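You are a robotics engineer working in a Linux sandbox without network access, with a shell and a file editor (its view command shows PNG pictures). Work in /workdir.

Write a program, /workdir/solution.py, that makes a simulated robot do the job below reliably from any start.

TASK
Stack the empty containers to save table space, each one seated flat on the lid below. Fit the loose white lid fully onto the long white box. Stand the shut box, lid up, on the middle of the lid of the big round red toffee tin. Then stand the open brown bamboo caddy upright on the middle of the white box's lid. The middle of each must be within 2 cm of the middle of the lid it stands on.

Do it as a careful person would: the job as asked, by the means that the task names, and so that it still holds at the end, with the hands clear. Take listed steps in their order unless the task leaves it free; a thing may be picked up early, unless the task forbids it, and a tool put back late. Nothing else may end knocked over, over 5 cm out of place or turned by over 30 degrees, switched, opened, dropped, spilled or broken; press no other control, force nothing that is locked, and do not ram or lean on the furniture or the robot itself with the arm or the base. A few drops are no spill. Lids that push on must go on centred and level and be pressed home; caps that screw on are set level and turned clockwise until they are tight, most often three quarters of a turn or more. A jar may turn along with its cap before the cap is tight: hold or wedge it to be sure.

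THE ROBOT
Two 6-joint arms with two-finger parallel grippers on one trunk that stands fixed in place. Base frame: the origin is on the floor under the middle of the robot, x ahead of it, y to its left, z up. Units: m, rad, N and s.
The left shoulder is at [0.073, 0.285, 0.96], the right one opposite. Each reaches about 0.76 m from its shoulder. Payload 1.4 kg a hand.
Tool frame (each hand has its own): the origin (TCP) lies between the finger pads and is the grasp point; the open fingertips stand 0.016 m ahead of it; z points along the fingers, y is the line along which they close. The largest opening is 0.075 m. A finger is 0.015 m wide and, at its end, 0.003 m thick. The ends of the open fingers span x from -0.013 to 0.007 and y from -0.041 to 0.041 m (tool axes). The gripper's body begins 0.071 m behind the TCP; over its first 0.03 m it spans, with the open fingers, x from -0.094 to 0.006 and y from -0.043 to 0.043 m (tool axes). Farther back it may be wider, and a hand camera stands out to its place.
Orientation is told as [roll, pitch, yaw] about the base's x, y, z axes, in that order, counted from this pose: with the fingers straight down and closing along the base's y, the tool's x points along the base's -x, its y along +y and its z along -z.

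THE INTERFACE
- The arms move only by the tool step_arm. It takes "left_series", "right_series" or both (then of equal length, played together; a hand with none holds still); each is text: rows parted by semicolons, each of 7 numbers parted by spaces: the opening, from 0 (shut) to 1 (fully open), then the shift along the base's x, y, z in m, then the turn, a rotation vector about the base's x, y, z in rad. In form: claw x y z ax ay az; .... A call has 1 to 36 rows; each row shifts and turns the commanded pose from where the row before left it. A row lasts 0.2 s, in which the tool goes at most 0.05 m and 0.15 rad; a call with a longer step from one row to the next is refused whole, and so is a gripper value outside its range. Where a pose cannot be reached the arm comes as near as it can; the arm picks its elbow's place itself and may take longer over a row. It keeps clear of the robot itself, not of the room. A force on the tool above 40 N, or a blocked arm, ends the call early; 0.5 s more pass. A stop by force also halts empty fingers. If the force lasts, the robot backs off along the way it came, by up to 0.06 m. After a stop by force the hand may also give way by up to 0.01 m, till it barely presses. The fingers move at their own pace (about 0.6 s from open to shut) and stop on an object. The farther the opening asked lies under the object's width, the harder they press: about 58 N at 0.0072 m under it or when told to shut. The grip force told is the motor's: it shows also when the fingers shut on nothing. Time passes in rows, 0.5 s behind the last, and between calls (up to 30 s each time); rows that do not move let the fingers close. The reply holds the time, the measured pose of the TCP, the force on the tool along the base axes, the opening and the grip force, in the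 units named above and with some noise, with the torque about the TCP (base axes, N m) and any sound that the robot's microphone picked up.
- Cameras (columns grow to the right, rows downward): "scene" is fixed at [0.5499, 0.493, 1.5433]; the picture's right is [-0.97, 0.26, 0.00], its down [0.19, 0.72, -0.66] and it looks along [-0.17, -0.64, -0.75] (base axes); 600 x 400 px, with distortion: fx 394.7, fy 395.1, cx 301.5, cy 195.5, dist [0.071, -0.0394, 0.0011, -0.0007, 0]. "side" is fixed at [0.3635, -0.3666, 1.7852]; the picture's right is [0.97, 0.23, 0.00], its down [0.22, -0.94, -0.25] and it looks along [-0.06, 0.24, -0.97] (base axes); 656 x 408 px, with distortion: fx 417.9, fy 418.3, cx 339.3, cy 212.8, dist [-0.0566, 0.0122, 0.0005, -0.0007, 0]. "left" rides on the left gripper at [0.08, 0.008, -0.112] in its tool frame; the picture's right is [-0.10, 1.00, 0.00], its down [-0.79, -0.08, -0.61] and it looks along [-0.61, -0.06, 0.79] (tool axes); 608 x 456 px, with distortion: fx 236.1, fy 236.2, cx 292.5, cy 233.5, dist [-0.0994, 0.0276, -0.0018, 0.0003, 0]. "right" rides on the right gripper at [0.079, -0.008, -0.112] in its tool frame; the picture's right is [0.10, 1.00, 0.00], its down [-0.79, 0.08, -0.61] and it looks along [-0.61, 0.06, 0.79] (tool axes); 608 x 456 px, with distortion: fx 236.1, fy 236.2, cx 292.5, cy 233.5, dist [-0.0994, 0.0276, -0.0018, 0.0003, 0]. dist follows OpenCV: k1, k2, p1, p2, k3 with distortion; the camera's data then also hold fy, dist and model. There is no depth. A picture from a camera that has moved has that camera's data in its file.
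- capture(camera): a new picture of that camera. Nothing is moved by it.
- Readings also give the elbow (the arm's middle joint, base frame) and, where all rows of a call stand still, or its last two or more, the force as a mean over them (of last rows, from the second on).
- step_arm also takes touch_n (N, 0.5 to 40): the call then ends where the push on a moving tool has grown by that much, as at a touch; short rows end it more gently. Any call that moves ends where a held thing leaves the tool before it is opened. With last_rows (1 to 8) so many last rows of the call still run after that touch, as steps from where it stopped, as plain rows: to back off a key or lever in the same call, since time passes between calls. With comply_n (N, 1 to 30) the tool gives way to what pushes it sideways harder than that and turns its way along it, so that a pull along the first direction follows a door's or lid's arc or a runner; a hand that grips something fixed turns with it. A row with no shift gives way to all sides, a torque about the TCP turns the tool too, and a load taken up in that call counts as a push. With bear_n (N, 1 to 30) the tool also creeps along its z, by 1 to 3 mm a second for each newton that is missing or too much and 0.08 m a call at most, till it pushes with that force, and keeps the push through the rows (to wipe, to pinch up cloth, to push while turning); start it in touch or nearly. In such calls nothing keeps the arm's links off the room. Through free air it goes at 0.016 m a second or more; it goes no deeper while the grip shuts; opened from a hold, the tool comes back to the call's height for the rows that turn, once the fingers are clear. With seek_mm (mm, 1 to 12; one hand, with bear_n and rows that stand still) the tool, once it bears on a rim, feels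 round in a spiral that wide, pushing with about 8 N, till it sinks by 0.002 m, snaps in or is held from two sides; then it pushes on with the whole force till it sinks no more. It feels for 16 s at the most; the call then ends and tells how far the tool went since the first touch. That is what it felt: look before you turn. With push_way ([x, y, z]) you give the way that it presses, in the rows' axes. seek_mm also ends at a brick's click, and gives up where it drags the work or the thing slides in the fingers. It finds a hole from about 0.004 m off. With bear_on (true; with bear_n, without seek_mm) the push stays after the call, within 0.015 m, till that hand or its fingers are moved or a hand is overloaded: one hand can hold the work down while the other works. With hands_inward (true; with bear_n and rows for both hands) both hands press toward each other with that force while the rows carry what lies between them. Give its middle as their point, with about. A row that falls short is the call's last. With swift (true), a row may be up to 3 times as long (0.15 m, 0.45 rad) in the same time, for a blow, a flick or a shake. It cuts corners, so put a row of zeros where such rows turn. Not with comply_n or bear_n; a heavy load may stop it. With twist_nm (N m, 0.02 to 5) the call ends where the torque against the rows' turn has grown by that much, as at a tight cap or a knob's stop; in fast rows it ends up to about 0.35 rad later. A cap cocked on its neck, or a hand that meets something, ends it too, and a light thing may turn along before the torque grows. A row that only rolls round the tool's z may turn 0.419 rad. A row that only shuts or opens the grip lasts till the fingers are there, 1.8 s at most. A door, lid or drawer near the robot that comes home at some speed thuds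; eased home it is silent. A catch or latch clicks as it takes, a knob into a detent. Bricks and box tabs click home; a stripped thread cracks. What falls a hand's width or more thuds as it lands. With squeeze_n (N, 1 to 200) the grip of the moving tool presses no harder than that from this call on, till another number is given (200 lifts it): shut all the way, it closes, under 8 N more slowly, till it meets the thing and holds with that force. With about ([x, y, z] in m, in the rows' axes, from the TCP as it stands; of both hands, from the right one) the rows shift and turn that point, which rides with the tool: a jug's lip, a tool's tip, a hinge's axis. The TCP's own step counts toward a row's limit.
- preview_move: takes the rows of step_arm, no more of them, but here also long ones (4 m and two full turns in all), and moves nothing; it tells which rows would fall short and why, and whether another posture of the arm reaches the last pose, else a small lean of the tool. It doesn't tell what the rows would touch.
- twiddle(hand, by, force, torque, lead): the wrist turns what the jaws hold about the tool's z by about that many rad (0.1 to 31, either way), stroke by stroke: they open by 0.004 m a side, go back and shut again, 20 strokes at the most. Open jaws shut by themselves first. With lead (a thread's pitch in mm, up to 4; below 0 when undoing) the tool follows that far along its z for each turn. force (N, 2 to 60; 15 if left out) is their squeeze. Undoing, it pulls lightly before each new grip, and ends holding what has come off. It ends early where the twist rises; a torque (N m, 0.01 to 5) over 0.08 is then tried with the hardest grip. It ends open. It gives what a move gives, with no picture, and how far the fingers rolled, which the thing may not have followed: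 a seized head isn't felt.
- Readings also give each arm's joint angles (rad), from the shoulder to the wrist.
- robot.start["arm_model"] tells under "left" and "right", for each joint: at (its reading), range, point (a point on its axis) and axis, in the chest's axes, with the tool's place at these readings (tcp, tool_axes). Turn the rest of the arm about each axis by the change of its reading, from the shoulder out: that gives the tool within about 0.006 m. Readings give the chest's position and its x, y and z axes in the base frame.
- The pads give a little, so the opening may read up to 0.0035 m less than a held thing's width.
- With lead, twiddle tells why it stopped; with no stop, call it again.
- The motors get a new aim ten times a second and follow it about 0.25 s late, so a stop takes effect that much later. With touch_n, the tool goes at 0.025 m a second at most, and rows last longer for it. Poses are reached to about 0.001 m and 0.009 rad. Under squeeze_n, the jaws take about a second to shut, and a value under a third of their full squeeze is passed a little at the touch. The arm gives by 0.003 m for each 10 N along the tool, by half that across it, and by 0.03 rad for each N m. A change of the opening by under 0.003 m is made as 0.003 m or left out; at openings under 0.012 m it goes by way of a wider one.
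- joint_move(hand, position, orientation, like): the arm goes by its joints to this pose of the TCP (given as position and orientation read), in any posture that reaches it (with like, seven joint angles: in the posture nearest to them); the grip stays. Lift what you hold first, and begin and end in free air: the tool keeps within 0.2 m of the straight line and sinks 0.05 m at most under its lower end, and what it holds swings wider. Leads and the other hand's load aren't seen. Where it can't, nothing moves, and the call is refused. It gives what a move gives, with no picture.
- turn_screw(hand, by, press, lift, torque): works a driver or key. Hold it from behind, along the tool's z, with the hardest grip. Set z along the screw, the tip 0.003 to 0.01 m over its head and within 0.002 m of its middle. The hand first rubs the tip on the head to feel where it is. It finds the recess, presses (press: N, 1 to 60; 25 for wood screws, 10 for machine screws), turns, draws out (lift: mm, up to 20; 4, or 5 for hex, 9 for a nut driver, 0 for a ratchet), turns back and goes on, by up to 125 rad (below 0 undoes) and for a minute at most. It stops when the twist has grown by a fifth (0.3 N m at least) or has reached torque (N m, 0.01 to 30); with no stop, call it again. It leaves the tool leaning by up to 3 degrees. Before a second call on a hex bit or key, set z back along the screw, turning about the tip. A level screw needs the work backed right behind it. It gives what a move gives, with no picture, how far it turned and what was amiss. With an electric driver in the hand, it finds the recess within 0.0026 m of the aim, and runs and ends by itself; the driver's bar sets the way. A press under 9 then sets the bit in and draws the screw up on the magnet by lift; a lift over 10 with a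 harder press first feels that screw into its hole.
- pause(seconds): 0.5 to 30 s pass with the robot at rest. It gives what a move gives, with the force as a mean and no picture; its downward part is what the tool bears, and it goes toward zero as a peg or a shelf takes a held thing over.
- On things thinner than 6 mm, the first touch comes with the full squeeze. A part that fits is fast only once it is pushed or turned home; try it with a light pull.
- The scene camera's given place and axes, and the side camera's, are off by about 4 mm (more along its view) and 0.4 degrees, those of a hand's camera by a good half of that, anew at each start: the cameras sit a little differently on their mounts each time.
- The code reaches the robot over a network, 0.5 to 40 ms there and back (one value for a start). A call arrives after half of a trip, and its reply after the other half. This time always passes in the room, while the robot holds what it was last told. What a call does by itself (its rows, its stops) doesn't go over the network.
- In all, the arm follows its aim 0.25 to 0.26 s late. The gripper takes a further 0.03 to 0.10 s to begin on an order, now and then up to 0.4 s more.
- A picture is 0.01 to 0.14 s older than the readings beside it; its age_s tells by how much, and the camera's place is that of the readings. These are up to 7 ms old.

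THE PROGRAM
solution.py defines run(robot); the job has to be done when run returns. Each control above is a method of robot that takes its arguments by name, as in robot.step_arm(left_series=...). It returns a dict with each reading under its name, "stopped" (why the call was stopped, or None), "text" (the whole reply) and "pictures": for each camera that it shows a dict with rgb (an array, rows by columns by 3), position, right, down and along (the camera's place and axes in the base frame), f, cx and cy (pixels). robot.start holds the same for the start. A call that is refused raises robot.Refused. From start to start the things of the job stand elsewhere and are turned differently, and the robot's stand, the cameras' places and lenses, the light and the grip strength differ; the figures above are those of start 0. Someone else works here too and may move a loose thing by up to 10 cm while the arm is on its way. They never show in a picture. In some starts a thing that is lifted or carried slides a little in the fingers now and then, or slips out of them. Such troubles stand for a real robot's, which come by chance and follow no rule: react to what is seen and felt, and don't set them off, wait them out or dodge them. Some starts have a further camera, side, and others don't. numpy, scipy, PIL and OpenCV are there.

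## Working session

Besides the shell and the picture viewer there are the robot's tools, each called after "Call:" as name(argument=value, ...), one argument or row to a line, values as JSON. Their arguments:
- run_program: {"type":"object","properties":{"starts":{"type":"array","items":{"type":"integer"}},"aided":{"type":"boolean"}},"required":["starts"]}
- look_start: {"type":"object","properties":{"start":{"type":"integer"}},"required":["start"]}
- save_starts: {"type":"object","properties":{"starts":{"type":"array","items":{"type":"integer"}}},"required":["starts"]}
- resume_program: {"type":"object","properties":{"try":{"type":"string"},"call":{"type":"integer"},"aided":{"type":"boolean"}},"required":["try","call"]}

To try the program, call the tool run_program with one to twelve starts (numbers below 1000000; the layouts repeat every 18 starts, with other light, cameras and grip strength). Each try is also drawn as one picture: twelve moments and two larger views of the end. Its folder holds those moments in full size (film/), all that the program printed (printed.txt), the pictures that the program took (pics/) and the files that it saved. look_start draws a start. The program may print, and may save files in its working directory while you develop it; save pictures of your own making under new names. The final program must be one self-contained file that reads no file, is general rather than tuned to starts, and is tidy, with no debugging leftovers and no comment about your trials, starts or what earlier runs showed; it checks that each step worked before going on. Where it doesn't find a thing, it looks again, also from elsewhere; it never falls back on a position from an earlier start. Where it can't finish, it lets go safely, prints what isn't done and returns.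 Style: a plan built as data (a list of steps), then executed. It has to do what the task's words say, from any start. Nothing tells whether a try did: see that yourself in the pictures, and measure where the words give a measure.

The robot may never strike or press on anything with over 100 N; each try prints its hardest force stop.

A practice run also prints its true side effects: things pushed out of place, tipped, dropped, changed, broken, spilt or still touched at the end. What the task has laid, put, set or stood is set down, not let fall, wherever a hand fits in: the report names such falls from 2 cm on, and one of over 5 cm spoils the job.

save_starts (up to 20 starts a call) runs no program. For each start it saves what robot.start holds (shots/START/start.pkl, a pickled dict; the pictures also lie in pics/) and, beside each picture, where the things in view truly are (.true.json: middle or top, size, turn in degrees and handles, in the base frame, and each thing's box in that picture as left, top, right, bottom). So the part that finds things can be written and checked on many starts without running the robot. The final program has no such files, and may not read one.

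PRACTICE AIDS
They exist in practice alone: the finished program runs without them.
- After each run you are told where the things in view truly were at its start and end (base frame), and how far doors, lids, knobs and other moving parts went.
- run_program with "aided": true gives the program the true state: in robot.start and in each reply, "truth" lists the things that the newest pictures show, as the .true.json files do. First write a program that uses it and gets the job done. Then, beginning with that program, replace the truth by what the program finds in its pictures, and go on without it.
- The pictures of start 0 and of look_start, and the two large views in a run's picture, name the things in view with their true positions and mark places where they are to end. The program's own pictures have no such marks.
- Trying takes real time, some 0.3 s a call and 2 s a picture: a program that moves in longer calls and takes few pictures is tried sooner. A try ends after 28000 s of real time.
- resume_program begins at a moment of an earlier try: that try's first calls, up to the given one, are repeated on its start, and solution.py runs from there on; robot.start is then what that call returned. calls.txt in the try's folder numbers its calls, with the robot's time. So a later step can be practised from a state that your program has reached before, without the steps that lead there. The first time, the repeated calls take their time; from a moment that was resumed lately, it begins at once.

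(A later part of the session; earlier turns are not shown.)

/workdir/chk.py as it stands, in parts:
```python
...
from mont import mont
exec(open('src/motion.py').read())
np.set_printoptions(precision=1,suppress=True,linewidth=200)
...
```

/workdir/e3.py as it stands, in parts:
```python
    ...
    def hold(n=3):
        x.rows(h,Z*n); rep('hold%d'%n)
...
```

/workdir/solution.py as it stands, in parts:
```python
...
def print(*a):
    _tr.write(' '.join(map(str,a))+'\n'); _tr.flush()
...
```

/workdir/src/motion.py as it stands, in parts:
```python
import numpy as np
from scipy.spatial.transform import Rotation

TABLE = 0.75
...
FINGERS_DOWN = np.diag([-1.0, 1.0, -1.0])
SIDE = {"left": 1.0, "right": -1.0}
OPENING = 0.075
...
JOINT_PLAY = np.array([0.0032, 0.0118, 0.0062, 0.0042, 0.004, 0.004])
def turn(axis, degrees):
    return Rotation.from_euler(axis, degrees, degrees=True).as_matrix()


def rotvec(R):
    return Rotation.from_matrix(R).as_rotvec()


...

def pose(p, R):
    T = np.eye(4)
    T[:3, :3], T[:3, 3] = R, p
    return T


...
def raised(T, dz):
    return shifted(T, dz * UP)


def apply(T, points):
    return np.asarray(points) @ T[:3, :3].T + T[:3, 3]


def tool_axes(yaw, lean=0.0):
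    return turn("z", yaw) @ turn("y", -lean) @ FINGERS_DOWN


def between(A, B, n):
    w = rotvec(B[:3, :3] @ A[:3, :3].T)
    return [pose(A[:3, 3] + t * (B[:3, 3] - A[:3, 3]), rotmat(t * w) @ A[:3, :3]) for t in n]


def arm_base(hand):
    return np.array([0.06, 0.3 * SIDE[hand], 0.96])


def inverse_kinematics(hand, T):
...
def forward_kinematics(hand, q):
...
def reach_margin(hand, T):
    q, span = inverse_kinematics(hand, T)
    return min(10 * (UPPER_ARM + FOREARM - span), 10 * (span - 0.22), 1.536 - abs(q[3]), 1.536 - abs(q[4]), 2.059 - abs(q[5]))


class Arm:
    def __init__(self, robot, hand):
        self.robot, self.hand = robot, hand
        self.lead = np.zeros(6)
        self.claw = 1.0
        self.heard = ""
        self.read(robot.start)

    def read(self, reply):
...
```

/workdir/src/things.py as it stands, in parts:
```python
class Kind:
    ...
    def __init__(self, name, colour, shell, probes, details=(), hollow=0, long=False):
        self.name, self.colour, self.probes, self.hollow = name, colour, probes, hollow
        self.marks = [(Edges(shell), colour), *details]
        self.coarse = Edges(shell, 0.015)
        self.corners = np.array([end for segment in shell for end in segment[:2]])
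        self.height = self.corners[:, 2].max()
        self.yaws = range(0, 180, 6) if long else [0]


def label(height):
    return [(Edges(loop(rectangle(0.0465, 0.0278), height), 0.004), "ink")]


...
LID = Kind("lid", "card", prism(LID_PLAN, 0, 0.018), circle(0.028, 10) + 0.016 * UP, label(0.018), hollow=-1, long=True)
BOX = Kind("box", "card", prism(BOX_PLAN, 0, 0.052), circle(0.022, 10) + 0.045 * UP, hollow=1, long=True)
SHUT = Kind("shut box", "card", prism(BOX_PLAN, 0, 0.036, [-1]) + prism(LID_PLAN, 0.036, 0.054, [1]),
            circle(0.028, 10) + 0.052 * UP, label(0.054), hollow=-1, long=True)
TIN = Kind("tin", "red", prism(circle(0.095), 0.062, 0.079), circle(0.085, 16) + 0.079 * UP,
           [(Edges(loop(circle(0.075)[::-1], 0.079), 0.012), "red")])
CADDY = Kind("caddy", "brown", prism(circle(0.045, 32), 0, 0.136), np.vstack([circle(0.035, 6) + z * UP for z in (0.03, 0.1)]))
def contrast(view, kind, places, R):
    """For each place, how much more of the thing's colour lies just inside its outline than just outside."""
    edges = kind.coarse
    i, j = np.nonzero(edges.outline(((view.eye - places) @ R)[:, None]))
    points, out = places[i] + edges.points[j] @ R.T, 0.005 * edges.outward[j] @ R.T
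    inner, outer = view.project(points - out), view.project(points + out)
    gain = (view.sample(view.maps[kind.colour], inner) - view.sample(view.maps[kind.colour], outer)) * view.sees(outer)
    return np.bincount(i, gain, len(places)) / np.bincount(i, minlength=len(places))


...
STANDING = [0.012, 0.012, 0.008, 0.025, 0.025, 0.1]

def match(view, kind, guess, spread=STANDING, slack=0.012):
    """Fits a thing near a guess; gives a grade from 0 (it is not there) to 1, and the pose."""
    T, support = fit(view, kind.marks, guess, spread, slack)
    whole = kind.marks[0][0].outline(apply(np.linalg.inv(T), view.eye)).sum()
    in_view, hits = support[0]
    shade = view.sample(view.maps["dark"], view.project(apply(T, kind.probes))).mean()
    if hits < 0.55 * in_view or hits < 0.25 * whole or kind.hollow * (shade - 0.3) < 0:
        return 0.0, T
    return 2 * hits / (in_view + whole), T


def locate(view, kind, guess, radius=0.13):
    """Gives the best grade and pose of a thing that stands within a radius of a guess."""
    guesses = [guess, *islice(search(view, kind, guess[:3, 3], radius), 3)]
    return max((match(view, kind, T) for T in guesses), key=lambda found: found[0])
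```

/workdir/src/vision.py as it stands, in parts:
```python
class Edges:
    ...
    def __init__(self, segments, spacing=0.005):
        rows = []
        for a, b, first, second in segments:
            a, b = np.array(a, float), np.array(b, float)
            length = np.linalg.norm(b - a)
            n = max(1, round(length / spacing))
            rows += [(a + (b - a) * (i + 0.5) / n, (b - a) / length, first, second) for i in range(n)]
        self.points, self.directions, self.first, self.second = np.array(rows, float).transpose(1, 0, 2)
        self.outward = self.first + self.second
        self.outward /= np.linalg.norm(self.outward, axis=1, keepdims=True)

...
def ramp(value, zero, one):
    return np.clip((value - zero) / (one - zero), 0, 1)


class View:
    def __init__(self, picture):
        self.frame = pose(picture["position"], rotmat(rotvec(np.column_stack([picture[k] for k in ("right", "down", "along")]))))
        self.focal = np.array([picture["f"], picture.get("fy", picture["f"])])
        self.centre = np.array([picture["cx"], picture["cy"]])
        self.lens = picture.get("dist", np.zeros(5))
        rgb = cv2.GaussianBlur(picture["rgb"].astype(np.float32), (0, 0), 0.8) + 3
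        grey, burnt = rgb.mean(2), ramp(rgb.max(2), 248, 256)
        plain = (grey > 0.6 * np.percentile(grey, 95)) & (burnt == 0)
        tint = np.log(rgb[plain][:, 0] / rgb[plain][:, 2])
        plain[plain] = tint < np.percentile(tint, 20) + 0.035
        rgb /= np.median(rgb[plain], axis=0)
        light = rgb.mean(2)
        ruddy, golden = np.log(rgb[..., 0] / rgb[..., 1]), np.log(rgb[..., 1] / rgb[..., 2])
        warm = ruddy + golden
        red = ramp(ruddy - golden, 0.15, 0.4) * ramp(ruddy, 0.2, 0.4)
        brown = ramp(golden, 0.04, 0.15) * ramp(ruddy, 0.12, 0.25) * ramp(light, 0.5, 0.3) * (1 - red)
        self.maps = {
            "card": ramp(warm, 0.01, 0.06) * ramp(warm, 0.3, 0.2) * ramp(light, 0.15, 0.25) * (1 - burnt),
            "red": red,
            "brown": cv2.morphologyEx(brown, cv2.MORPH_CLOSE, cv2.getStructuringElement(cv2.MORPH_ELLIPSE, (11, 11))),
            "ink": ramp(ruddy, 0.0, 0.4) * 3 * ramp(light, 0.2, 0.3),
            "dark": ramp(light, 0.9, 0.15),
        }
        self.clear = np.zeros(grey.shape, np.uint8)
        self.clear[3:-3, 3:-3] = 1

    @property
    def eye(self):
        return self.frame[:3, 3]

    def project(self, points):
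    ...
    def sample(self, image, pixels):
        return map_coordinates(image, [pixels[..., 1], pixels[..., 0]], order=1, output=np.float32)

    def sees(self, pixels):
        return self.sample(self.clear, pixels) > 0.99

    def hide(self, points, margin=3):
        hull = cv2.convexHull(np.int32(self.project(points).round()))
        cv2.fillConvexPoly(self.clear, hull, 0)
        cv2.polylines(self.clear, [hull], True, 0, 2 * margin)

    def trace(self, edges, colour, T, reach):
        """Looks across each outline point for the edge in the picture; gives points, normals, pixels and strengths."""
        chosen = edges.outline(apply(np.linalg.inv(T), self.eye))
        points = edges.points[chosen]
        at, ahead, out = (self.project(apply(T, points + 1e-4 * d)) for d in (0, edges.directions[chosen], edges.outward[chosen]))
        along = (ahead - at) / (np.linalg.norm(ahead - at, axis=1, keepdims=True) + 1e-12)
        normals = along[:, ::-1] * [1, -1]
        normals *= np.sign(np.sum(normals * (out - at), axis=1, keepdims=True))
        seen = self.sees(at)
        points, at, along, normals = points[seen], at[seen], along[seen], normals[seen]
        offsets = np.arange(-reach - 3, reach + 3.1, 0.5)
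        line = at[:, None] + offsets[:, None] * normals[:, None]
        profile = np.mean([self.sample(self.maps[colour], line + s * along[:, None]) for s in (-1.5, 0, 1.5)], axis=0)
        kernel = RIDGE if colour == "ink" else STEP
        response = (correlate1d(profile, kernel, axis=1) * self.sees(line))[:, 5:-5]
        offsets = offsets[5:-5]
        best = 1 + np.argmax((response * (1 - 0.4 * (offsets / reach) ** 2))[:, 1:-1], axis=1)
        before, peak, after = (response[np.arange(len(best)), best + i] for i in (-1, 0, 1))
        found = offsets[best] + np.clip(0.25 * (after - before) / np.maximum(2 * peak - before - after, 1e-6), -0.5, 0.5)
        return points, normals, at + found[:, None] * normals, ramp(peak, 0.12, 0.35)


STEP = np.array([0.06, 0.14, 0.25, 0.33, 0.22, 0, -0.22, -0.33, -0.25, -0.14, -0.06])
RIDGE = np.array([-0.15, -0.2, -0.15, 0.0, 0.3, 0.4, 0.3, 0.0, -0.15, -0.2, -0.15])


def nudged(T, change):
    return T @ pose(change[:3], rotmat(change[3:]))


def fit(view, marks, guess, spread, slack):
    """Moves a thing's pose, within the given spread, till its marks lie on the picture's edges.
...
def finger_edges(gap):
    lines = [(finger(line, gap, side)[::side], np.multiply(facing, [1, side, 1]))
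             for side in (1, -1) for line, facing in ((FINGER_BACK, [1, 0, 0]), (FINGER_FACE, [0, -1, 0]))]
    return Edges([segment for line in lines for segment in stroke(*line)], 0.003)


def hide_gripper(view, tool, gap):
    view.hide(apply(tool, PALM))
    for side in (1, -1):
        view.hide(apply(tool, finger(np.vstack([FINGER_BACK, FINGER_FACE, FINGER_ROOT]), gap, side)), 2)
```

View /workdir/view/a.png

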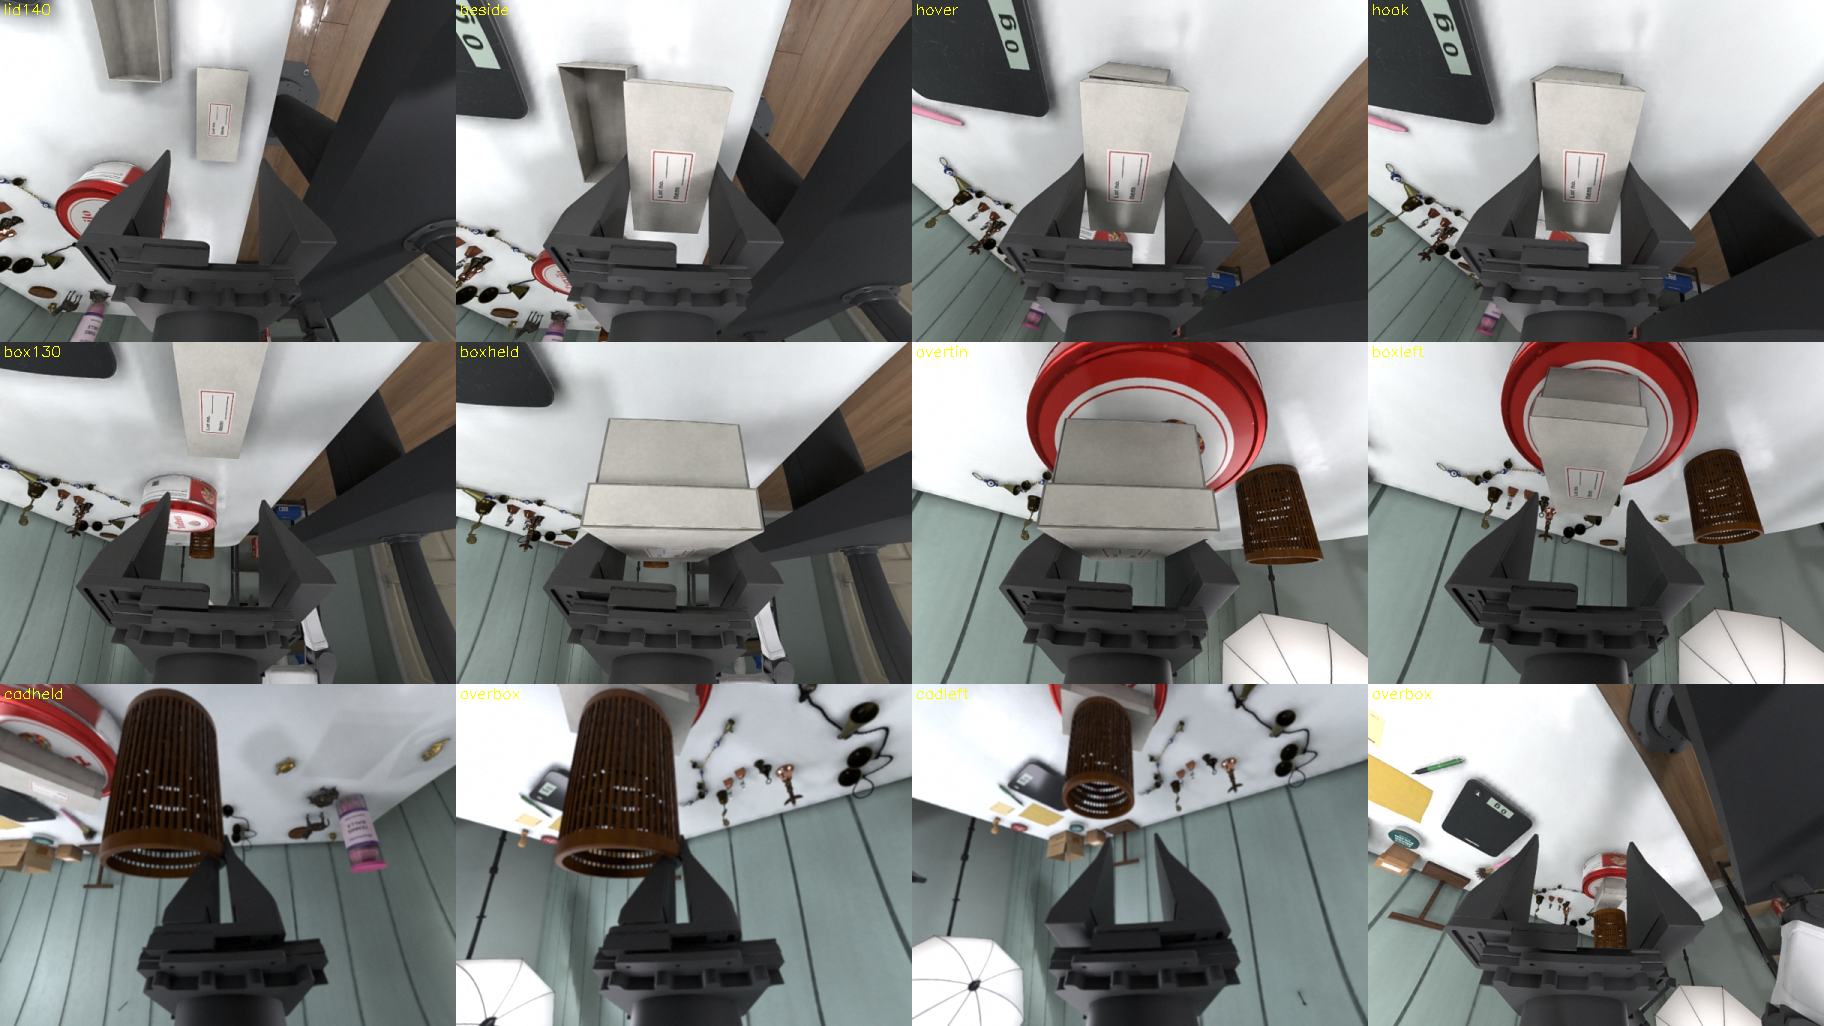

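```bash
cd /workdir && cp src/motion.py src/motion_old.py && python - <<'E'
s=open('src/motion.py').read()
head,_=s.split("class Arm:")
head=head.replace("""import numpy as np
from scipy.spatial.transform import Rotation
""",'''"""Shuts the long white box, stands it on the toffee tin and stands the bamboo caddy on top."""
from collections import Counter, namedtuple
from itertools import islice

import cv2
import numpy as np
from numpy.linalg import inv, norm
from scipy.ndimage import correlate1d, map_coordinates
from scipy.spatial.transform import Rotation
''').replace("np.linalg.norm","norm")
head=head.replace("def pose(p, R):","def pose(p, R=np.eye(3)):")
head=head.replace("""def apply(T, points):""",'''def spun(T, degrees):
    return T @ pose([0, 0, 0], turn("z", degrees))


def backed(tool, distance):
    return tool @ pose([0, 0, -distance])


def apart(A, B):
    return norm(A[:2, 3] - B[:2, 3])


def bearing(direction):
    return np.degrees(np.arctan2(direction[1], direction[0]))


def apply(T, points):''')
head+='''class Setback(Exception):
    """A step cannot go on as it was begun."""


class Arm:
    """Moves one arm. Its joints stay behind their aim by some play, so the aim is set ahead by that much."""

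    def __init__(self, robot, name):
        self.robot, self.name = robot, name
        self.lead, self.strain = np.zeros(6), np.zeros(6)
        self.claw, self.heard = 1.0, ""
        self.read(robot.start)

    def read(self, reply):
        R = Rotation.from_euler("xyz", reply[self.name + "_orientation"]).as_matrix() @ FINGERS_DOWN
        self.pose = pose(reply[self.name + "_position"], R)
        self.gap = reply[self.name + "_finger_gap"]
        self.force = np.array(reply[self.name + "_ft_force"])
        self.heard += " ".join(line for line in reply["text"].split("\\n") if line.startswith("heard"))

    def play(self, steps, **options):
        for i in range(0, len(steps), 36):
            rows = "; ".join(" ".join("%.5f" % v for v in (self.claw, *s)) for s in steps[i:i + 36])
            reply = self.robot.step_arm(**{self.name + "_series": rows}, **options)
            self.read(reply)
            if reply["stopped"]:
                self.lead, self.strain = np.zeros(6), np.zeros(6)
                raise Setback(reply["stopped"])

    def follow(self, joints, touching=False):
        """Goes along joint positions. What a touch holds back is kept as strain, which the next move takes out."""
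        previous = inverse_kinematics(self.name, self.pose)[0]
        aim, steps = forward_kinematics(self.name, previous + self.lead + self.strain), []
        for q in joints:
            self.lead = np.clip(self.lead + 8 * (q - previous), -JOINT_PLAY, JOINT_PLAY)
            new = forward_kinematics(self.name, q + self.lead)
            step = np.r_[new[:3, 3] - aim[:3, 3], rotvec(new[:3, :3] @ aim[:3, :3].T)]
            parts = int(max(norm(step[:3]) / 0.048, norm(step[3:]) / 0.145)) + 1
            steps += [step / parts] * parts
            previous, aim = q, new
        self.play(steps)
        behind = self.lead + previous - inverse_kinematics(self.name, self.pose)[0]
        self.lead = np.clip(behind, -JOINT_PLAY, JOINT_PLAY)
        self.strain = (behind - self.lead) * touching

    def timing(self, goal, pace):
        d, w = goal[:3, 3] - self.pose[:3, 3], rotvec(goal[:3, :3] @ self.pose[:3, :3].T)
        n = int(max(norm(d), 0.2 * norm(w)) / pace) + 1
        t = np.arange(1, n + 1) / n
        return t - 0.6 * np.sin(2 * np.pi * t) / (2 * np.pi) if pace > 0.006 else t

    def glide(self, goal, pace=0.004, touching=False):
        self.follow([inverse_kinematics(self.name, T)[0] for T in between(self.pose, goal, self.timing(goal, pace))], touching)

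    def swing(self, goal, pace=0.025):
        a, b = (inverse_kinematics(self.name, T)[0] for T in (self.pose, goal))
        self.follow([a + t * (b - a) for t in self.timing(goal, pace)])

    def reach(self, goal, pace=0.004, tolerance=0.004):
        for _ in range(4):
            self.glide(goal, pace)
            if norm(self.pose[:3, 3] - goal[:3, 3]) < tolerance:
                return
        if norm(self.pose[:3, 3] - goal[:3, 3]) > 0.006:
            raise Setback("the %s hand is held up" % self.name)

    def lower(self, most):
        """Goes straight down in short steps, and tells whether something held the hand up."""
        start = self.pose
        for depth in np.arange(0.003, most, 0.003):
            self.glide(raised(start, -depth), 0.002, touching=True)
            if depth - (start[2, 3] - self.pose[2, 3]) > 0.0035:
                return True
        return False

    def shift(self, dz, pace=0.003):
        n = int(abs(dz) / pace) + 1
        self.play([[0, 0, dz / n, 0, 0, 0]] * n)

    def grip(self, gap, **options):
        if gap / OPENING != self.claw:
            self.claw = gap / OPENING
            self.play([np.zeros(6)] * 3, **options)
'''
open('src/motion.py','w').write(head)

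s=open('src/vision.py').read().replace("np.linalg.norm","norm").replace("np.linalg.inv","inv")
s=s.replace("""        grey, burnt = rgb.mean(2), ramp(rgb.max(2), 248, 256)
        plain = (grey > 0.6 * np.percentile(grey, 95)) & (burnt == 0)
        tint = np.log(rgb[plain][:, 0] / rgb[plain][:, 2])
        plain[plain] = tint < np.percentile(tint, 20) + 0.035
        rgb /= np.median(rgb[plain], axis=0)
""","""        burnt = ramp(rgb.max(2), 248, 256)
        self.clear = np.pad(np.ones(np.subtract(burnt.shape, 6), np.uint8), 3)
        rgb /= self.table_colour(rgb)
""").replace("""        self.clear = np.zeros(grey.shape, np.uint8)
        self.clear[3:-3, 3:-3] = 1
""",'''
    def table_colour(self, rgb):
        pixels = self.project(TABLE_POINTS)
        columns, rows = np.int32(pixels[self.sees(pixels)].T.round())
        colours = cv2.blur(rgb, (3, 3))[rows, columns] if len(rows) > 100 else rgb[::8, ::8].reshape(-1, 3)
        colours = colours[np.argsort(colours.max(1))[:max(100, np.sum(colours.max(1) < 248))]]
        colours = colours[colours.mean(1) > 0.6 * np.percentile(colours.mean(1), 95)]
        tint = np.log(colours[:, 0] / colours[:, 2])
        return np.median(colours[tint < np.percentile(tint, 25) + 0.035], axis=0)
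''')
s=s.replace("class View:",'''TABLE_POINTS = np.array([(x, y, TABLE) for x in np.arange(0.3, 0.8, 0.01) for y in np.arange(-0.5, 0.6, 0.01)])
STEP = np.array([0.06, 0.14, 0.25, 0.33, 0.22, 0, -0.22, -0.33, -0.25, -0.14, -0.06])
RIDGE = np.array([-0.15, -0.2, -0.15, 0.0, 0.3, 0.4, 0.3, 0.0, -0.15, -0.2, -0.15])


class View:
    """A picture as maps of the colours that matter, taken relative to the table's colour."""
''',1)
s=s.replace('''STEP = np.array([0.06, 0.14, 0.25, 0.33, 0.22, 0, -0.22, -0.33, -0.25, -0.14, -0.06])
RIDGE = np.array([-0.15, -0.2, -0.15, 0.0, 0.3, 0.4, 0.3, 0.0, -0.15, -0.2, -0.15])


def nudged''','def nudged')
s=s.replace("""        self.outward /= norm(self.outward, axis=1, keepdims=True)""","""        self.outward /= norm(self.outward, axis=1, keepdims=True)""")
open('src/vision.py','w').write(s)

s=open('src/things.py').read().replace("np.linalg.norm","norm").replace("np.linalg.inv","inv")
s=s.replace("label(0.054), hollow=-1, long=True","label(0.054), long=True")
s=s.replace("""    shade = view.sample(view.maps["dark"], view.project(apply(T, kind.probes))).mean()
    if hits < 0.55 * in_view or hits < 0.25 * whole or kind.hollow * (shade - 0.3) < 0:
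""","""    probes = view.project(apply(T, kind.probes))
    shade = np.sum((view.sample(view.maps["dark"], probes) - 0.3) * view.sees(probes))
    if hits < max(0.5 * in_view, least * whole, 5) or kind.hollow * shade < 0:
""").replace("slack=0.012):","slack=0.012, least=0.25):")
s=s.replace("""        self.yaws = range(0, 180, 6) if long else [0]
""",'''        self.long = long
        self.yaws = range(0, 180, 6) if long else [0]

    def upright(self, T, like):
        """The thing set upright at a pose, turned in the one of its equal ways that is nearest to another pose."""
        yaw = bearing(like[:3, 0])
        return pose(T[:3, 3], turn("z", yaw + ((bearing(T[:3, 0]) - yaw + 90) % 180 - 90) * self.long))
''')
s=s.replace("def locate(view, kind, guess, radius=0.13):","def locate(view, kind, guess, radius=0.13, spread=STANDING):").replace("match(view, kind, T) for","match(view, kind, T, spread) for")
open('src/things.py','w').write(s)
E
cat > src/task.py <<'E'


Handling = namedtuple("Handling", "grips opening clearance squeeze gaps")
HANDLING = {
    LID: Handling([pose([0, 0, 0.020], tool_axes(0))], OPENING, 0.022, 20, (0.058, 0.070)),
    SHUT: Handling([pose([0, 0, 0.028], tool_axes(0, lean)) for lean in range(10, 46, 5)], OPENING, 0.054, 20, (0.056, 0.070)),
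    CADDY: Handling([pose([0, y, 0.131], tool_axes(0, lean)) for lean in range(15, 61, 5) for y in (0.0435, -0.0435)],
                    0.04, 0.034, 200, (0.001, 0.014)),
}
FINGERTIPS = Handling([pose([0, 0, 0.076], tool_axes(0, lean)) for lean in (0, 10, 20)], 0.0, 0.012, None, None)
APPROACH = ((0.11, 0.03), (0.035, 0.008), (0.0, 0.0015))
HEADROOM = 0.035
HELD = [0.006, 0.002, 0.006, 0.04, 0.1, 0.04]
HOVERING = [0.015, 0.015, 0.015, 0.06, 0.06, 0.1]
LOOKOUTS = ((0.30, 0.30, 1.02, -45, 15), (0.24, 0.42, 1.10, -15, 10), (0.33, 0.18, 1.10, -10, 0), (0.42, 0.42, 1.05, -60, 0))
TABLE_MIDDLE = pose([0.45, 0, TABLE])
HOOK = ((7, 14, -2, -2, 7), (3.5, 14, -3, -2.5, 7), (0, 14, -4, -3, 7), (0, 9, -4, -4, 6), (0, 5, -4, -5, 5), (0, 0, -4, -6, 6))


class Hand(Arm):
    """An arm with its camera and with what it holds."""

    def __init__(self, robot, name):
        super().__init__(robot, name)
        self.mount, self.mount_support = None, -1
        self.load = self.hold = self.taken_from = None

    def look(self):
        """Takes a picture; the open fingers in it tell how the camera sits on the hand."""
        view = View(self.robot.capture(camera=self.name)["pictures"][self.name])
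        if self.gap > 0.07 or self.mount is None:
            tool, [(_, hits)] = fit(view, [(finger_edges(self.gap), "dark")], self.pose, [0.002] * 3 + [0.004] * 3, 0.005)
            if hits > self.mount_support:
                self.mount, self.mount_support = inv(tool) @ view.frame, hits
        view.frame = self.pose @ self.mount
        hide_gripper(view, self.pose, self.gap)
        return view

    def park(self, lookout=LOOKOUTS[0]):
        x, y, z, yaw, lean = lookout
        self.swing(pose([x, y * SIDE[self.name], z], tool_axes(yaw * SIDE[self.name], lean)))

    @property
    def carried(self):
        return self.pose @ self.hold

    def check_grip(self):
        narrowest, widest = HANDLING[self.load].gaps
        if not narrowest < self.gap < widest:
            raise Setback("the %s is not in the fingers" % self.load.name)

    def look_past_load(self):
        """Measures anew how the load lies in the fingers, and gives the view of what is round it."""
        self.check_grip()
        view = self.look()
        grade, T = match(view, self.load, self.carried, HELD, 0.01)
        if grade:
            self.hold = inv(self.pose) @ T
        view.hide(apply(self.carried, self.load.corners), 5)
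        return view

    def bring(self, T, pace=0.004, tolerance=0.004):
        self.reach(T @ inv(self.hold), pace, tolerance)

    def release(self):
        handling, self.load = HANDLING[self.load], None
        self.glide(self.pose)
        self.grip(handling.opening)
        self.reach(raised(self.pose, handling.clearance + 0.005))
        self.reach(backed(self.pose, 0.05), 0.012)


def comfort(name, poses):
    """How far the worst of the poses lies within an arm's reach, a little less for a wrist that is bent sideways."""
    return min(0.15, *(reach_margin(name, T) for T in poses)) - 0.02 * abs(inverse_kinematics(name, poses[0])[0][4])


def hooked(box, side, pitch, roll, end, flank, depth):
    """The lid tilted (degrees) toward a corner of the box, which it overlaps at the end and flank and in depth (mm)."""
    R = turn("y", -pitch) @ turn("x", -roll * side)
    corner = np.array([-65 - end, (31 + flank) * side, 52 - depth]) / 1000
    return box @ pose(corner - R @ [-0.0655, 0.0315 * side, 0], R)


def top(T, kind):
    return T @ pose([0, 0, kind.height])


class Job:
    def __init__(self, robot):
        self.robot = robot
        self.hands = {name: Hand(robot, name) for name in SIDE}
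        self.fixed = [name for name in robot.start["pictures"] if name not in SIDE]
        self.places, self.off_centre = {}, {}

    def other(self, hand):
        return next(h for h in self.hands.values() if h is not hand)

    def place(self, kind):
        if kind not in self.places:
            raise Setback("the %s is not to be found" % kind.name)
        return self.places[kind]

    def sight(self, view, kind, guess, spread=STANDING):
        grade, T = locate(view, kind, guess, spread=spread)
        if not grade:
            raise Setback("the %s is not where it was" % kind.name)
        self.places[kind] = kind.upright(T, guess)
        return self.places[kind]

    def survey(self):
        """Finds all things afresh, from one lookout after the other till none is missing."""
        self.places, self.off_centre, views = {}, {}, []
        for lookout in LOOKOUTS:
            for hand in self.hands.values():
                hand.park(lookout)
                hand.grip(OPENING)
            views += [(View(self.robot.capture(camera=name)["pictures"][name]), 1.0) for name in self.fixed]
            views += [(hand.look(), 0.8) for hand in self.hands.values()]
            if self.recognise(views):
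                break
        if lookout != LOOKOUTS[0]:
            for hand in self.hands.values():
                hand.park()
        if SHUT in self.places and self.places[SHUT][2, 3] > TABLE + TIN.height / 2:
            self.inspect(self.hands["right"])

    def recognise(self, views):
        def find(kind, *heights):
            areas = [(TABLE_MIDDLE, 0.6)] + [(raised(self.places[TIN], h), 0.11) for h in heights if TIN in self.places]
            found = [(grade * trust, T) for view, trust in views for area in areas for grade, T in [locate(view, kind, *area)]]
            grade, T = max(found, key=lambda f: f[0])
            if grade > 0.5:
                self.places[kind] = kind.upright(T, T)
            return grade > 0.5

        self.places = {}
        tin = find(TIN)
        box = find(LID, TIN.height) if find(BOX) else find(SHUT, TIN.height)
        return find(CADDY, TIN.height, TIN.height + SHUT.height) and tin and box

    def plan(self, kind, handling, courses):
        """Chooses the hand, the grip, the way round to take a thing and the course to go with it."""
        spots = [spun(self.place(kind), yaw) for yaw in range(0, 360, 180 if kind.long else 15)]
        options = []
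        for name, hand in self.hands.items():
            for grip in handling.grips:
                def taking(spot):
                    above = raised(spot @ grip, handling.clearance)
                    lifted = raised(spot @ grip, courses[0][0][2, 3] - spot[2, 3])
                    return comfort(name, [spot @ grip, backed(above, APPROACH[0][0]), lifted])

                def going(course):
                    return comfort(name, [T @ grip for T in course])

                spot, course = max(spots, key=taking), max(courses, key=going)
                ease = sorted([taking(spot), going(course)])
                options.append((ease[0] + 0.2 * ease[1] - 0.15 * np.arccos(-grip[2, 2]), hand, grip, spot, course))
        return max(options, key=lambda option: option[0])[1:]

    def approach(self, kind, handling, courses):
        """Brings a hand to a thing in ever smaller moves with a look after each; begins anew if the thing was moved."""
        for _ in range(4):
            hand, grip, spot, course = self.plan(kind, handling, courses)
            hand.grip(handling.opening)
            hand.swing(backed(raised(spot @ grip, handling.clearance), APPROACH[0][0]))
            if self.close_in(hand, kind, grip, spot, handling.clearance):
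                return hand, course
            hand.reach(raised(hand.pose, max(0, TABLE + 0.2 - hand.pose[2, 3])), 0.015)
        raise Setback("the %s does not stay in its place" % kind.name)

    def close_in(self, hand, kind, grip, spot, clearance):
        for stage, (distance, tolerance) in enumerate(APPROACH):
            for attempt in range(4):
                if stage or attempt:
                    hand.glide(backed(raised(spot @ grip, clearance), distance), 0.012 if distance else 0.004)
                before, spot = spot, self.sight(hand.look(), kind, spot)
                if apart(before, spot) > (0.04, 0.02, 0.01)[stage]:
                    return False
                if apart(hand.pose, backed(spot @ grip, distance)) < tolerance:
                    break
        for height in np.arange(clearance - 0.02, 0.005, -0.02):
            hand.glide(raised(spot @ grip, height))
        hand.reach(spot @ grip, tolerance=0.0025)
        return True

    def take(self, kind, courses):
        """Picks a thing up and lifts it to the height at which its course begins."""
        handling = HANDLING[kind]
        hand, course = self.approach(kind, handling, courses)
        hand.load, hand.taken_from = kind, self.places[kind]
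        hand.hold = inv(hand.pose) @ hand.taken_from
        hand.grip(0, squeeze_n=handling.squeeze)
        hand.check_grip()
        hand.reach(raised(hand.pose, 0.02))
        hand.look_past_load()
        hand.bring(raised(hand.taken_from, max(0.02, course[0][2, 3] - hand.taken_from[2, 3])), 0.01)
        hand.check_grip()
        return hand, course

    def fit_lid(self):
        box = self.place(BOX)
        hand, course = self.take(LID, [[raised(T, 0.095), raised(T, 0.036)] for T in (box, spun(box, 180))])
        box = raised(course[0], -0.095)
        for _ in range(6):
            side = np.sign((arm_base(hand.name) - box[:3, 3]) @ box[:3, 1])
            hand.bring(box @ pose([0, 0.085 * side, 0.095]), 0.012)
            before, box = box, self.sight(hand.look_past_load(), BOX, box)
            if apart(before, box) < 0.025 and self.hook_lid(hand, box, side):
                break
            hand.reach(raised(hand.pose, box[2, 3] + 0.095 - hand.carried[2, 3]), 0.008)
        else:
            raise Setback("the lid does not go onto the box")
        lid = hand.carried
        hand.release()
        self.places[SHUT] = SHUT.upright(raised(lid, -0.036), box)
        del self.places[BOX], self.places[LID]
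        self.sight(hand.look(), SHUT, self.places[SHUT])

    def hook_lid(self, hand, box, side):
        """Hooks the tilted lid over a corner of the box, draws it in, levels it and lets it down."""
        for _ in range(2):
            hand.bring(hooked(box, side, 9, 14, -14, 7, -14), 0.01)
            grade, seen = match(hand.look_past_load(), BOX, box, [0.005, 0.005, 0.002, 0.005, 0.005, 0.01], 0.009, least=0)
            if not grade:
                return False
            before, box = box, BOX.upright(seen, box)
            if apart(before, box) < 0.005:
                break
        for depth in (-7, 7):
            hand.bring(hooked(box, side, 7, 14, 5, 5, depth), tolerance=0.0015)
        for stage in HOOK:
            hand.glide(hooked(box, side, *stage) @ inv(hand.hold), touching=True)
        hand.lower(0.022)
        hand.look_past_load()
        return top(box, BOX)[2, 3] - hand.carried[2, 3] > 0.011

    def press_lid(self):
        box = self.place(SHUT)
        hand, _ = self.approach(SHUT, FINGERTIPS, [[box]])
        start = hand.pose
        hand.lower(0.018)
        depth = 0
        try:
            while not self.lid_is_home() and hand.force[2] < 30 and depth < 0.08:
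                hand.shift(-0.005)
                depth += 0.005
        finally:
            hand.shift(depth, 0.01)
        hand.reach(raised(start, 0.05), 0.01)

    def watch(self, watcher):
        """Gives a view of the stack from a free hand, which stands off on its own side."""
        tin = self.place(TIN)[:3, 3]
        yaw = bearing(tin - arm_base(watcher.name))
        post = pose(np.r_[tin[:2], TABLE] + turn("z", yaw) @ [-0.22, 0, 0.36], tool_axes(yaw, 36))
        if norm(post[:3, 3] - watcher.pose[:3, 3]) > 0.05:
            watcher.swing(post)
        return watcher.look()

    def stack(self, kind, base):
        """Stands a thing on the middle of a lid, steered by what the other hand's camera sees of both."""
        seat = top(self.place(base), base)
        hand, (hover, _) = self.take(kind, [[raised(T, HEADROOM), T] for T in (spun(seat, yaw) for yaw in range(0, 360, 10))])
        watcher = self.other(hand)
        hand.bring(hover, 0.012)
        for _ in range(6):
            hand.look_past_load()
            view = self.watch(watcher)
            held = self.sight(view, kind, hand.carried, HOVERING)
            view.hide(apply(held, kind.corners))
            way = top(self.sight(view, base, self.places[base]), base)[:3, 3] - held[:3, 3]
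            seat = pose(hand.carried[:3, 3] + way, hover[:3, :3])
            if norm(way[:2]) < 0.004:
                break
            hand.bring(raised(seat, 0.02 if norm(way[:2]) < 0.03 else HEADROOM), 0.006, 0.002)
        else:
            raise Setback("the %s does not come over the %s" % (kind.name, base.name))
        hand.bring(raised(seat, 0.007), tolerance=0.002)
        if not hand.lower(0.03):
            raise Setback("the %s finds no rest" % kind.name)
        hand.release()
        hand.park()
        self.inspect(watcher)
        watcher.park()

    def inspect(self, watcher):
        """Measures in one view how far each thing on the stack is from the middle of the lid below."""
        view = self.watch(watcher)
        tin = self.sight(view, TIN, self.places[TIN])
        self.off_centre = {}
        grade, caddy = locate(view, CADDY, raised(top(tin, TIN), SHUT.height), 0.1)
        if grade:
            view.hide(apply(caddy, CADDY.corners))
        box = self.sight(view, SHUT, pose(top(tin, TIN)[:3, 3], self.places[SHUT][:3, :3]))
        self.off_centre[SHUT] = apart(box, tin)
        if grade:
            self.places[CADDY], self.off_centre[CADDY] = CADDY.upright(caddy, caddy), apart(caddy, box)

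    def let_go(self):
        """Sets down whatever is held where it was taken from, and lifts the hands clear."""
        for hand in self.hands.values():
            try:
                if hand.load and hand.gap > 0.001:
                    height = max(hand.carried[2, 3] - hand.taken_from[2, 3], 0)
                    if apart(hand.carried, hand.taken_from) > 0.02:
                        hand.reach(raised(hand.pose, 0.03), 0.01)
                        hand.bring(raised(hand.taken_from, height + 0.03), 0.012)
                    hand.bring(raised(hand.taken_from, 0.008), 0.008)
                    hand.lower(0.035)
                if hand.load:
                    hand.release()
                hand.reach(raised(hand.pose, max(0, TABLE + 0.22 - hand.pose[2, 3])), 0.012)
            except Setback as trouble:
                print("while letting go:", trouble)

    def lid_is_on(self):
        return SHUT in self.places

    def lid_is_home(self):
        return any("snap" in hand.heard for hand in self.hands.values())

    def is_centred(self, kind):
        return self.off_centre.get(kind, 1) < 0.015


Step = namedtuple("Step", "name act check")
PLAN = [
    Step("fit the lid onto the box", Job.fit_lid, Job.lid_is_on),
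    Step("press the lid home", Job.press_lid, Job.lid_is_home),
    Step("stand the box on the tin", lambda job: job.stack(SHUT, TIN), lambda job: job.is_centred(SHUT)),
    Step("stand the caddy on the box", lambda job: job.stack(CADDY, SHUT), lambda job: job.is_centred(CADDY)),
]


def run(robot):
    job, tries, informed = Job(robot), Counter(), False
    while True:
        step = next((step for step in PLAN if not step.check(job)), None)
        if step is None or tries[step.name] == 5:
            break
        tries[step.name] += 1
        try:
            if informed:
                step.act(job)
            else:
                job.survey()
            informed = True
        except (Setback, robot.Refused) as trouble:
            print("%s: %s" % (step.name, trouble))
            job.let_go()
            informed = False
    for hand in job.hands.values():
        hand.park()
    undone = [step.name for step in PLAN if not step.check(job)]
    print("not done: " + "; ".join(undone) if undone else "done")
E
cat > src/debug.py <<'E'


# ---- development tracing ----
import pickle as _pk, time as _time, traceback as _tb
_tr=open('trace.txt','w'); _LOG=[]; _ST={'clock':0,'truth':{},'n':0}
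np.set_printoptions(precision=1,suppress=True,linewidth=200)
def _t(*a): _tr.write('%5.1f '%_ST['clock']+' '.join(map(str,a))+'\n'); _tr.flush()
_NAMES={'lid':'long white box lid','box':'long white box','shut box':'long white box','tin':'toffee tin lid','caddy':'bamboo caddy'}
def _p(T): return '%s y%.1f t%.1f'%(T[:3,3]*1e3,bearing(T[:3,0]),np.degrees(np.arccos(min(1,abs(T[2,2])))))
def _tru(k):
    t=_ST['truth'].get(_NAMES[k.name]); 
    return '' if not t else 'TRUE %s y%d t%d'%(np.round(np.array(t['centre'])*1e3),t['yaw'],t['tilt'])
class _Rob:
    def __init__(s,r): s.r=r; s.start=r.start; s.Refused=r.Refused
    def _n(s,rep):
        _ST['clock']=rep.get('clock',_ST['clock']); _ST['n']+=1
        for t in rep.get('truth') or []: _ST['truth'][t['name']]=t
        h=[l for l in rep['text'].split('\n') if l.startswith('heard')]
        if h or rep.get('stopped'): _t('!!',h,rep.get('stopped'))
        return rep
    def step_arm(s,**k): return s._n(s.r.step_arm(**k))
    def capture(s,**k):
        rep=s._n(s.r.capture(**k)); _ST['pic']=rep['pictures'][k['camera']]; _ST['cam']=k['camera']; return rep
_vi=View.__init__
def _vinit(s,p):
    _vi(s,p); s.id=len(_LOG); ok,j=cv2.imencode('.png',np.ascontiguousarray(p['rgb'][:,:,::-1]))
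    _LOG.append(dict(pic={k:v for k,v in p.items() if k!='rgb'},png=j,cam=_ST['cam'],call=_ST['n'],truth=dict(_ST['truth']),fits=[],frame=s.frame))
View.__init__=_vinit
def _rec(view,kind,guess,out,what):
    L=_LOG[view.id]; L['frame']=view.frame; L['fits'].append(dict(kind=kind.name,guess=guess,grade=out[0],T=out[1],clear=np.packbits(view.clear),what=what))
    if what!='survey' or out[0]: _t('  #%d %s %s %s g%.2f'%(view.id,L['cam'],what,kind.name,out[0]),_p(out[1]),'d',(out[1]-guess)[:3,3]*1e3 if what!='survey' else '',_tru(kind))
_m,_l=match,locate
def match(view,kind,guess,*a,**k):
    out=_m(view,kind,guess,*a,**k)
    if not _ST.get('in'): _rec(view,kind,guess,out,'match')
    return out
def locate(view,kind,guess,*a,**k):
    _ST['in']=1; out=_l(view,kind,guess,*a,**k); _ST['in']=0
    _rec(view,kind,guess,out,'survey' if _ST.get('survey') else 'locate'); return out
def _wrap(cls,name,after=None,before=None):
    f=getattr(cls,name)
    def g(s,*a,**k):
        if before: before(s,*a)
        out=f(s,*a,**k)
        if after: after(s,out,*a)
        return out
    setattr(cls,name,g)
_wrap(Job,'recognise',lambda s,o,*a:(_ST.update(survey=0),_t('SURVEY',o,{k.name:_p(T) for k,T in s.places.items()})),lambda s,*a:_ST.update(survey=1))
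_wrap(Job,'plan',lambda s,o,k,*a:_t('PLAN',k.name,o[0].name,'lean %.0f y%.3f'%(np.degrees(np.arccos(-o[1][2,2])),o[1][1,3]),_p(o[2]),'->',_p(o[3][0]),'margins %.2f'%reach_margin(o[0].name,o[2]@o[1]),[round(float(reach_margin(o[0].name,T@o[1])),2) for T in o[3]]))
_wrap(Job,'hook_lid',lambda s,o,h,box,side:_t('HOOK',o,'depth vs first look %.1f'%((top(box,BOX)[2,3]-h.carried[2,3])*1e3)))
_wrap(Job,'inspect',lambda s,o,*a:_t('INSPECT',{k.name:round(v*1e3,1) for k,v in s.off_centre.items()}))
_wrap(Job,'let_go',None,lambda s:_t('LETGO',_tb.format_exc().strip().split('\n')[-1]))
_wrap(Arm,'follow',lambda s,o,j,*a:_t('    mv',s.name[0],'c%d'%_ST['n'],s.pose[:3,3]*1e3,'err',(s.pose-forward_kinematics(s.name,j[-1]))[:3,3]*1e3,'f',s.force,'T' if a and a[0] else ''))
_wrap(Arm,'lower',lambda s,o,*a:_t('  lower',o,'z %.1f'%(s.pose[2,3]*1e3)))
_wrap(Arm,'shift',lambda s,o,*a:_t('    shift %.3f'%a[0],s.pose[:3,3]*1e3,'f',s.force))
_wrap(Arm,'grip',lambda s,o,*a:_t('  grip',s.name,a[0],'gap',s.gap))
_wrap(Hand,'look_past_load',lambda s,o:_t('  hold',s.load.name,s.hold[:3,3]*1e3,np.degrees(rotvec(s.hold[:3,:3]@FINGERS_DOWN)),'gap',s.gap))
_run=run
def run(robot):
    t0=_time.process_time()
    try: _run(_Rob(robot))
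    finally:
        _t('END cpu %.0f calls %d'%(_time.process_time()-t0,_ST['n'])); _pk.dump(_LOG,open('views.pkl','wb'))
E
cat > build.sh <<'E'
#!/bin/bash
cd /workdir
cat src/motion.py src/vision.py src/things.py src/task.py > solution.py
[ "$1" = dev ] && cat src/debug.py >> solution.py
python -c "import ast;ast.parse(open('solution.py').read())" && wc -l solution.py
E
chmod +x build.sh; ./build.sh dev; for k in lid cad; do python s4.py $k 0; done
```

```text
881 solution.py
lid140  |1.00 0.00   5   4   3  |1.00 0.00 -13  -5  -0  |1.00 0.04  -3  -2   3  |1.00 0.00   1   2   3  |1.00 0.02   7   1   5  |1.00 0.07  -2  12   2  |0.92 0.00  -5   6   4  
lid50   |1.00 0.02   3   5   2  |0.92 0.01  -9  -7  -1  |1.00 0.03  -3  -1   1  |1.00 0.01  -1   2   1  |1.00 0.07   2   4   3  |1.00 0.07  -3   9   1  |0.95 0.01  -6   2   0  
cad50   |0.83 0.90   3  -4   6  |0.62 0.47   3   2 -10  |0.74 0.97   5  -3  -0  |0.68 0.70   4   2  -1  |0.79 0.79  -8   1  -9  |0.85 0.82  -0   4  -8  |0.72 0.71  -3  -4  -1  
cadin   |0.81 0.98   2  -2   6  |0.65 0.91   4   1 -10  |0.78 0.99   2  -0   1  |0.76 0.93   2   2   0  |0.75 0.97  -5  -0  -9  |0.85 0.97   0   1  -8  |0.75 1.00  -2  -4  -1  
released                        |0.59 0.39   4   4  -4  |0.74 1.00   1  -5   3  |0.71 0.97   0  -0   4  |0.00 0.47  -6  -1   2  |0.77 0.99   2   5  -5  |0.82 0.96  -1  -1  -1  
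cadleft |0.93 1.00   4  -8  12  |0.57 0.22   9   6 -10  |0.87 0.99   6  -7   4  |0.94 0.99   3  -3   4  |0.00 0.37   4  -1   5  |0.94 0.96   5   7  -9  |0.84 0.99   0  -3  -1  
end     |0.47 0.99  31 -17  -0  |0.54 0.99 -24  59   1  |0.41 1.00   7  -4   7  |0.00 0.97  -7  -7   3  |0.00 0.96  -7   6   1  |0.44 0.97 -10   2 -13  |0.00 0.94   2   3   7  <string>:42: RuntimeWarning: invalid value encountered in divide
```

```bash
cd /workdir && sed -i 's|/ np.bincount(i, minlength=len(places))|/ (np.bincount(i, minlength=len(places)) + 1)|' src/things.py && ./build.sh dev
```

```text
881 solution.py
```

Call:
run_program(
  starts=[2],
  aided=true,
)

```text
start 2: the program ran to its end; ended at 293 s after 249 calls; force stops 0; side effects: none; picture: runs/015_start2/film.png
truly, at the start (base frame, m): long white box middle [0.447, -0.397, 0.776], turned -90.0 degrees; toffee tin lid middle [0.55, -0.05, 0.82], turned -90.0 degrees; bamboo caddy middle [0.406, 0.175, 0.818], turned 65.0 degrees; long white box lid middle [0.37, -0.23, 0.759], turned -90.0 degrees; toffee tin middle [0.55, -0.05, 0.788], turned -90.0 degrees; postal scale tare button middle [0.594, -0.485, 0.769], slid to -0.0 (shut 0.0, open 0.002); postal scale middle [0.68, -0.43, 0.759], turned -90.0 degrees; pen middle [0.615, -0.575, 0.755], turned -30.0 degrees
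truly, at the end (base frame, m): long white box middle [0.503, -0.356, 0.776], turned -87.0 degrees; toffee tin lid middle [0.55, -0.05, 0.82], turned -90.0 degrees; bamboo caddy middle [0.406, 0.175, 0.818], turned 65.0 degrees; long white box lid middle [0.353, -0.356, 0.759], turned -94.0 degrees; postal scale tare button middle [0.594, -0.485, 0.769], slid to -0.0 (shut 0.0, open 0.002); toffee tin middle [0.55, -0.05, 0.788], turned -90.0 degrees
truly, parts that move: postal scale tare button slides from 0 (shut) to 2 (open) mm: -0 at the start, -0 to -0 on the way, -0 at the end; small chain bell clapper turns from -26 (shut) to 26 (open) degrees: 0 at the start, 0 to 0 on the way, 0 at the end; tiny chain bell turns from 0 (shut) to 360 (open) degrees: 0 at the start, 0 to 0 on the way, 0 at the end; small chain bell turns from 0 (shut) to 360 (open) degrees: -0.2 at the start, -0.2 to -0.2 on the way, -0.2 at the end; medium chain bell clapper turns from -25 (shut) to 25 (open) degrees: 0 at the start, 0 to 0 on the way, 0 at the end; medium chain bell turns from 0 (shut) to 360 (open) degrees: -1.3 at the start, -1.3 to -1.3 on the way, -1.3 at the end
fit the lid onto the box: stopped in row 6 (right hand): the held thing left the tool; the commanded pose is now the measured one
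fit the lid onto the box: the lid does not go onto the box
not done: fit the lid onto the box; press the lid home; stand the box on the tin; stand the caddy on the box
```

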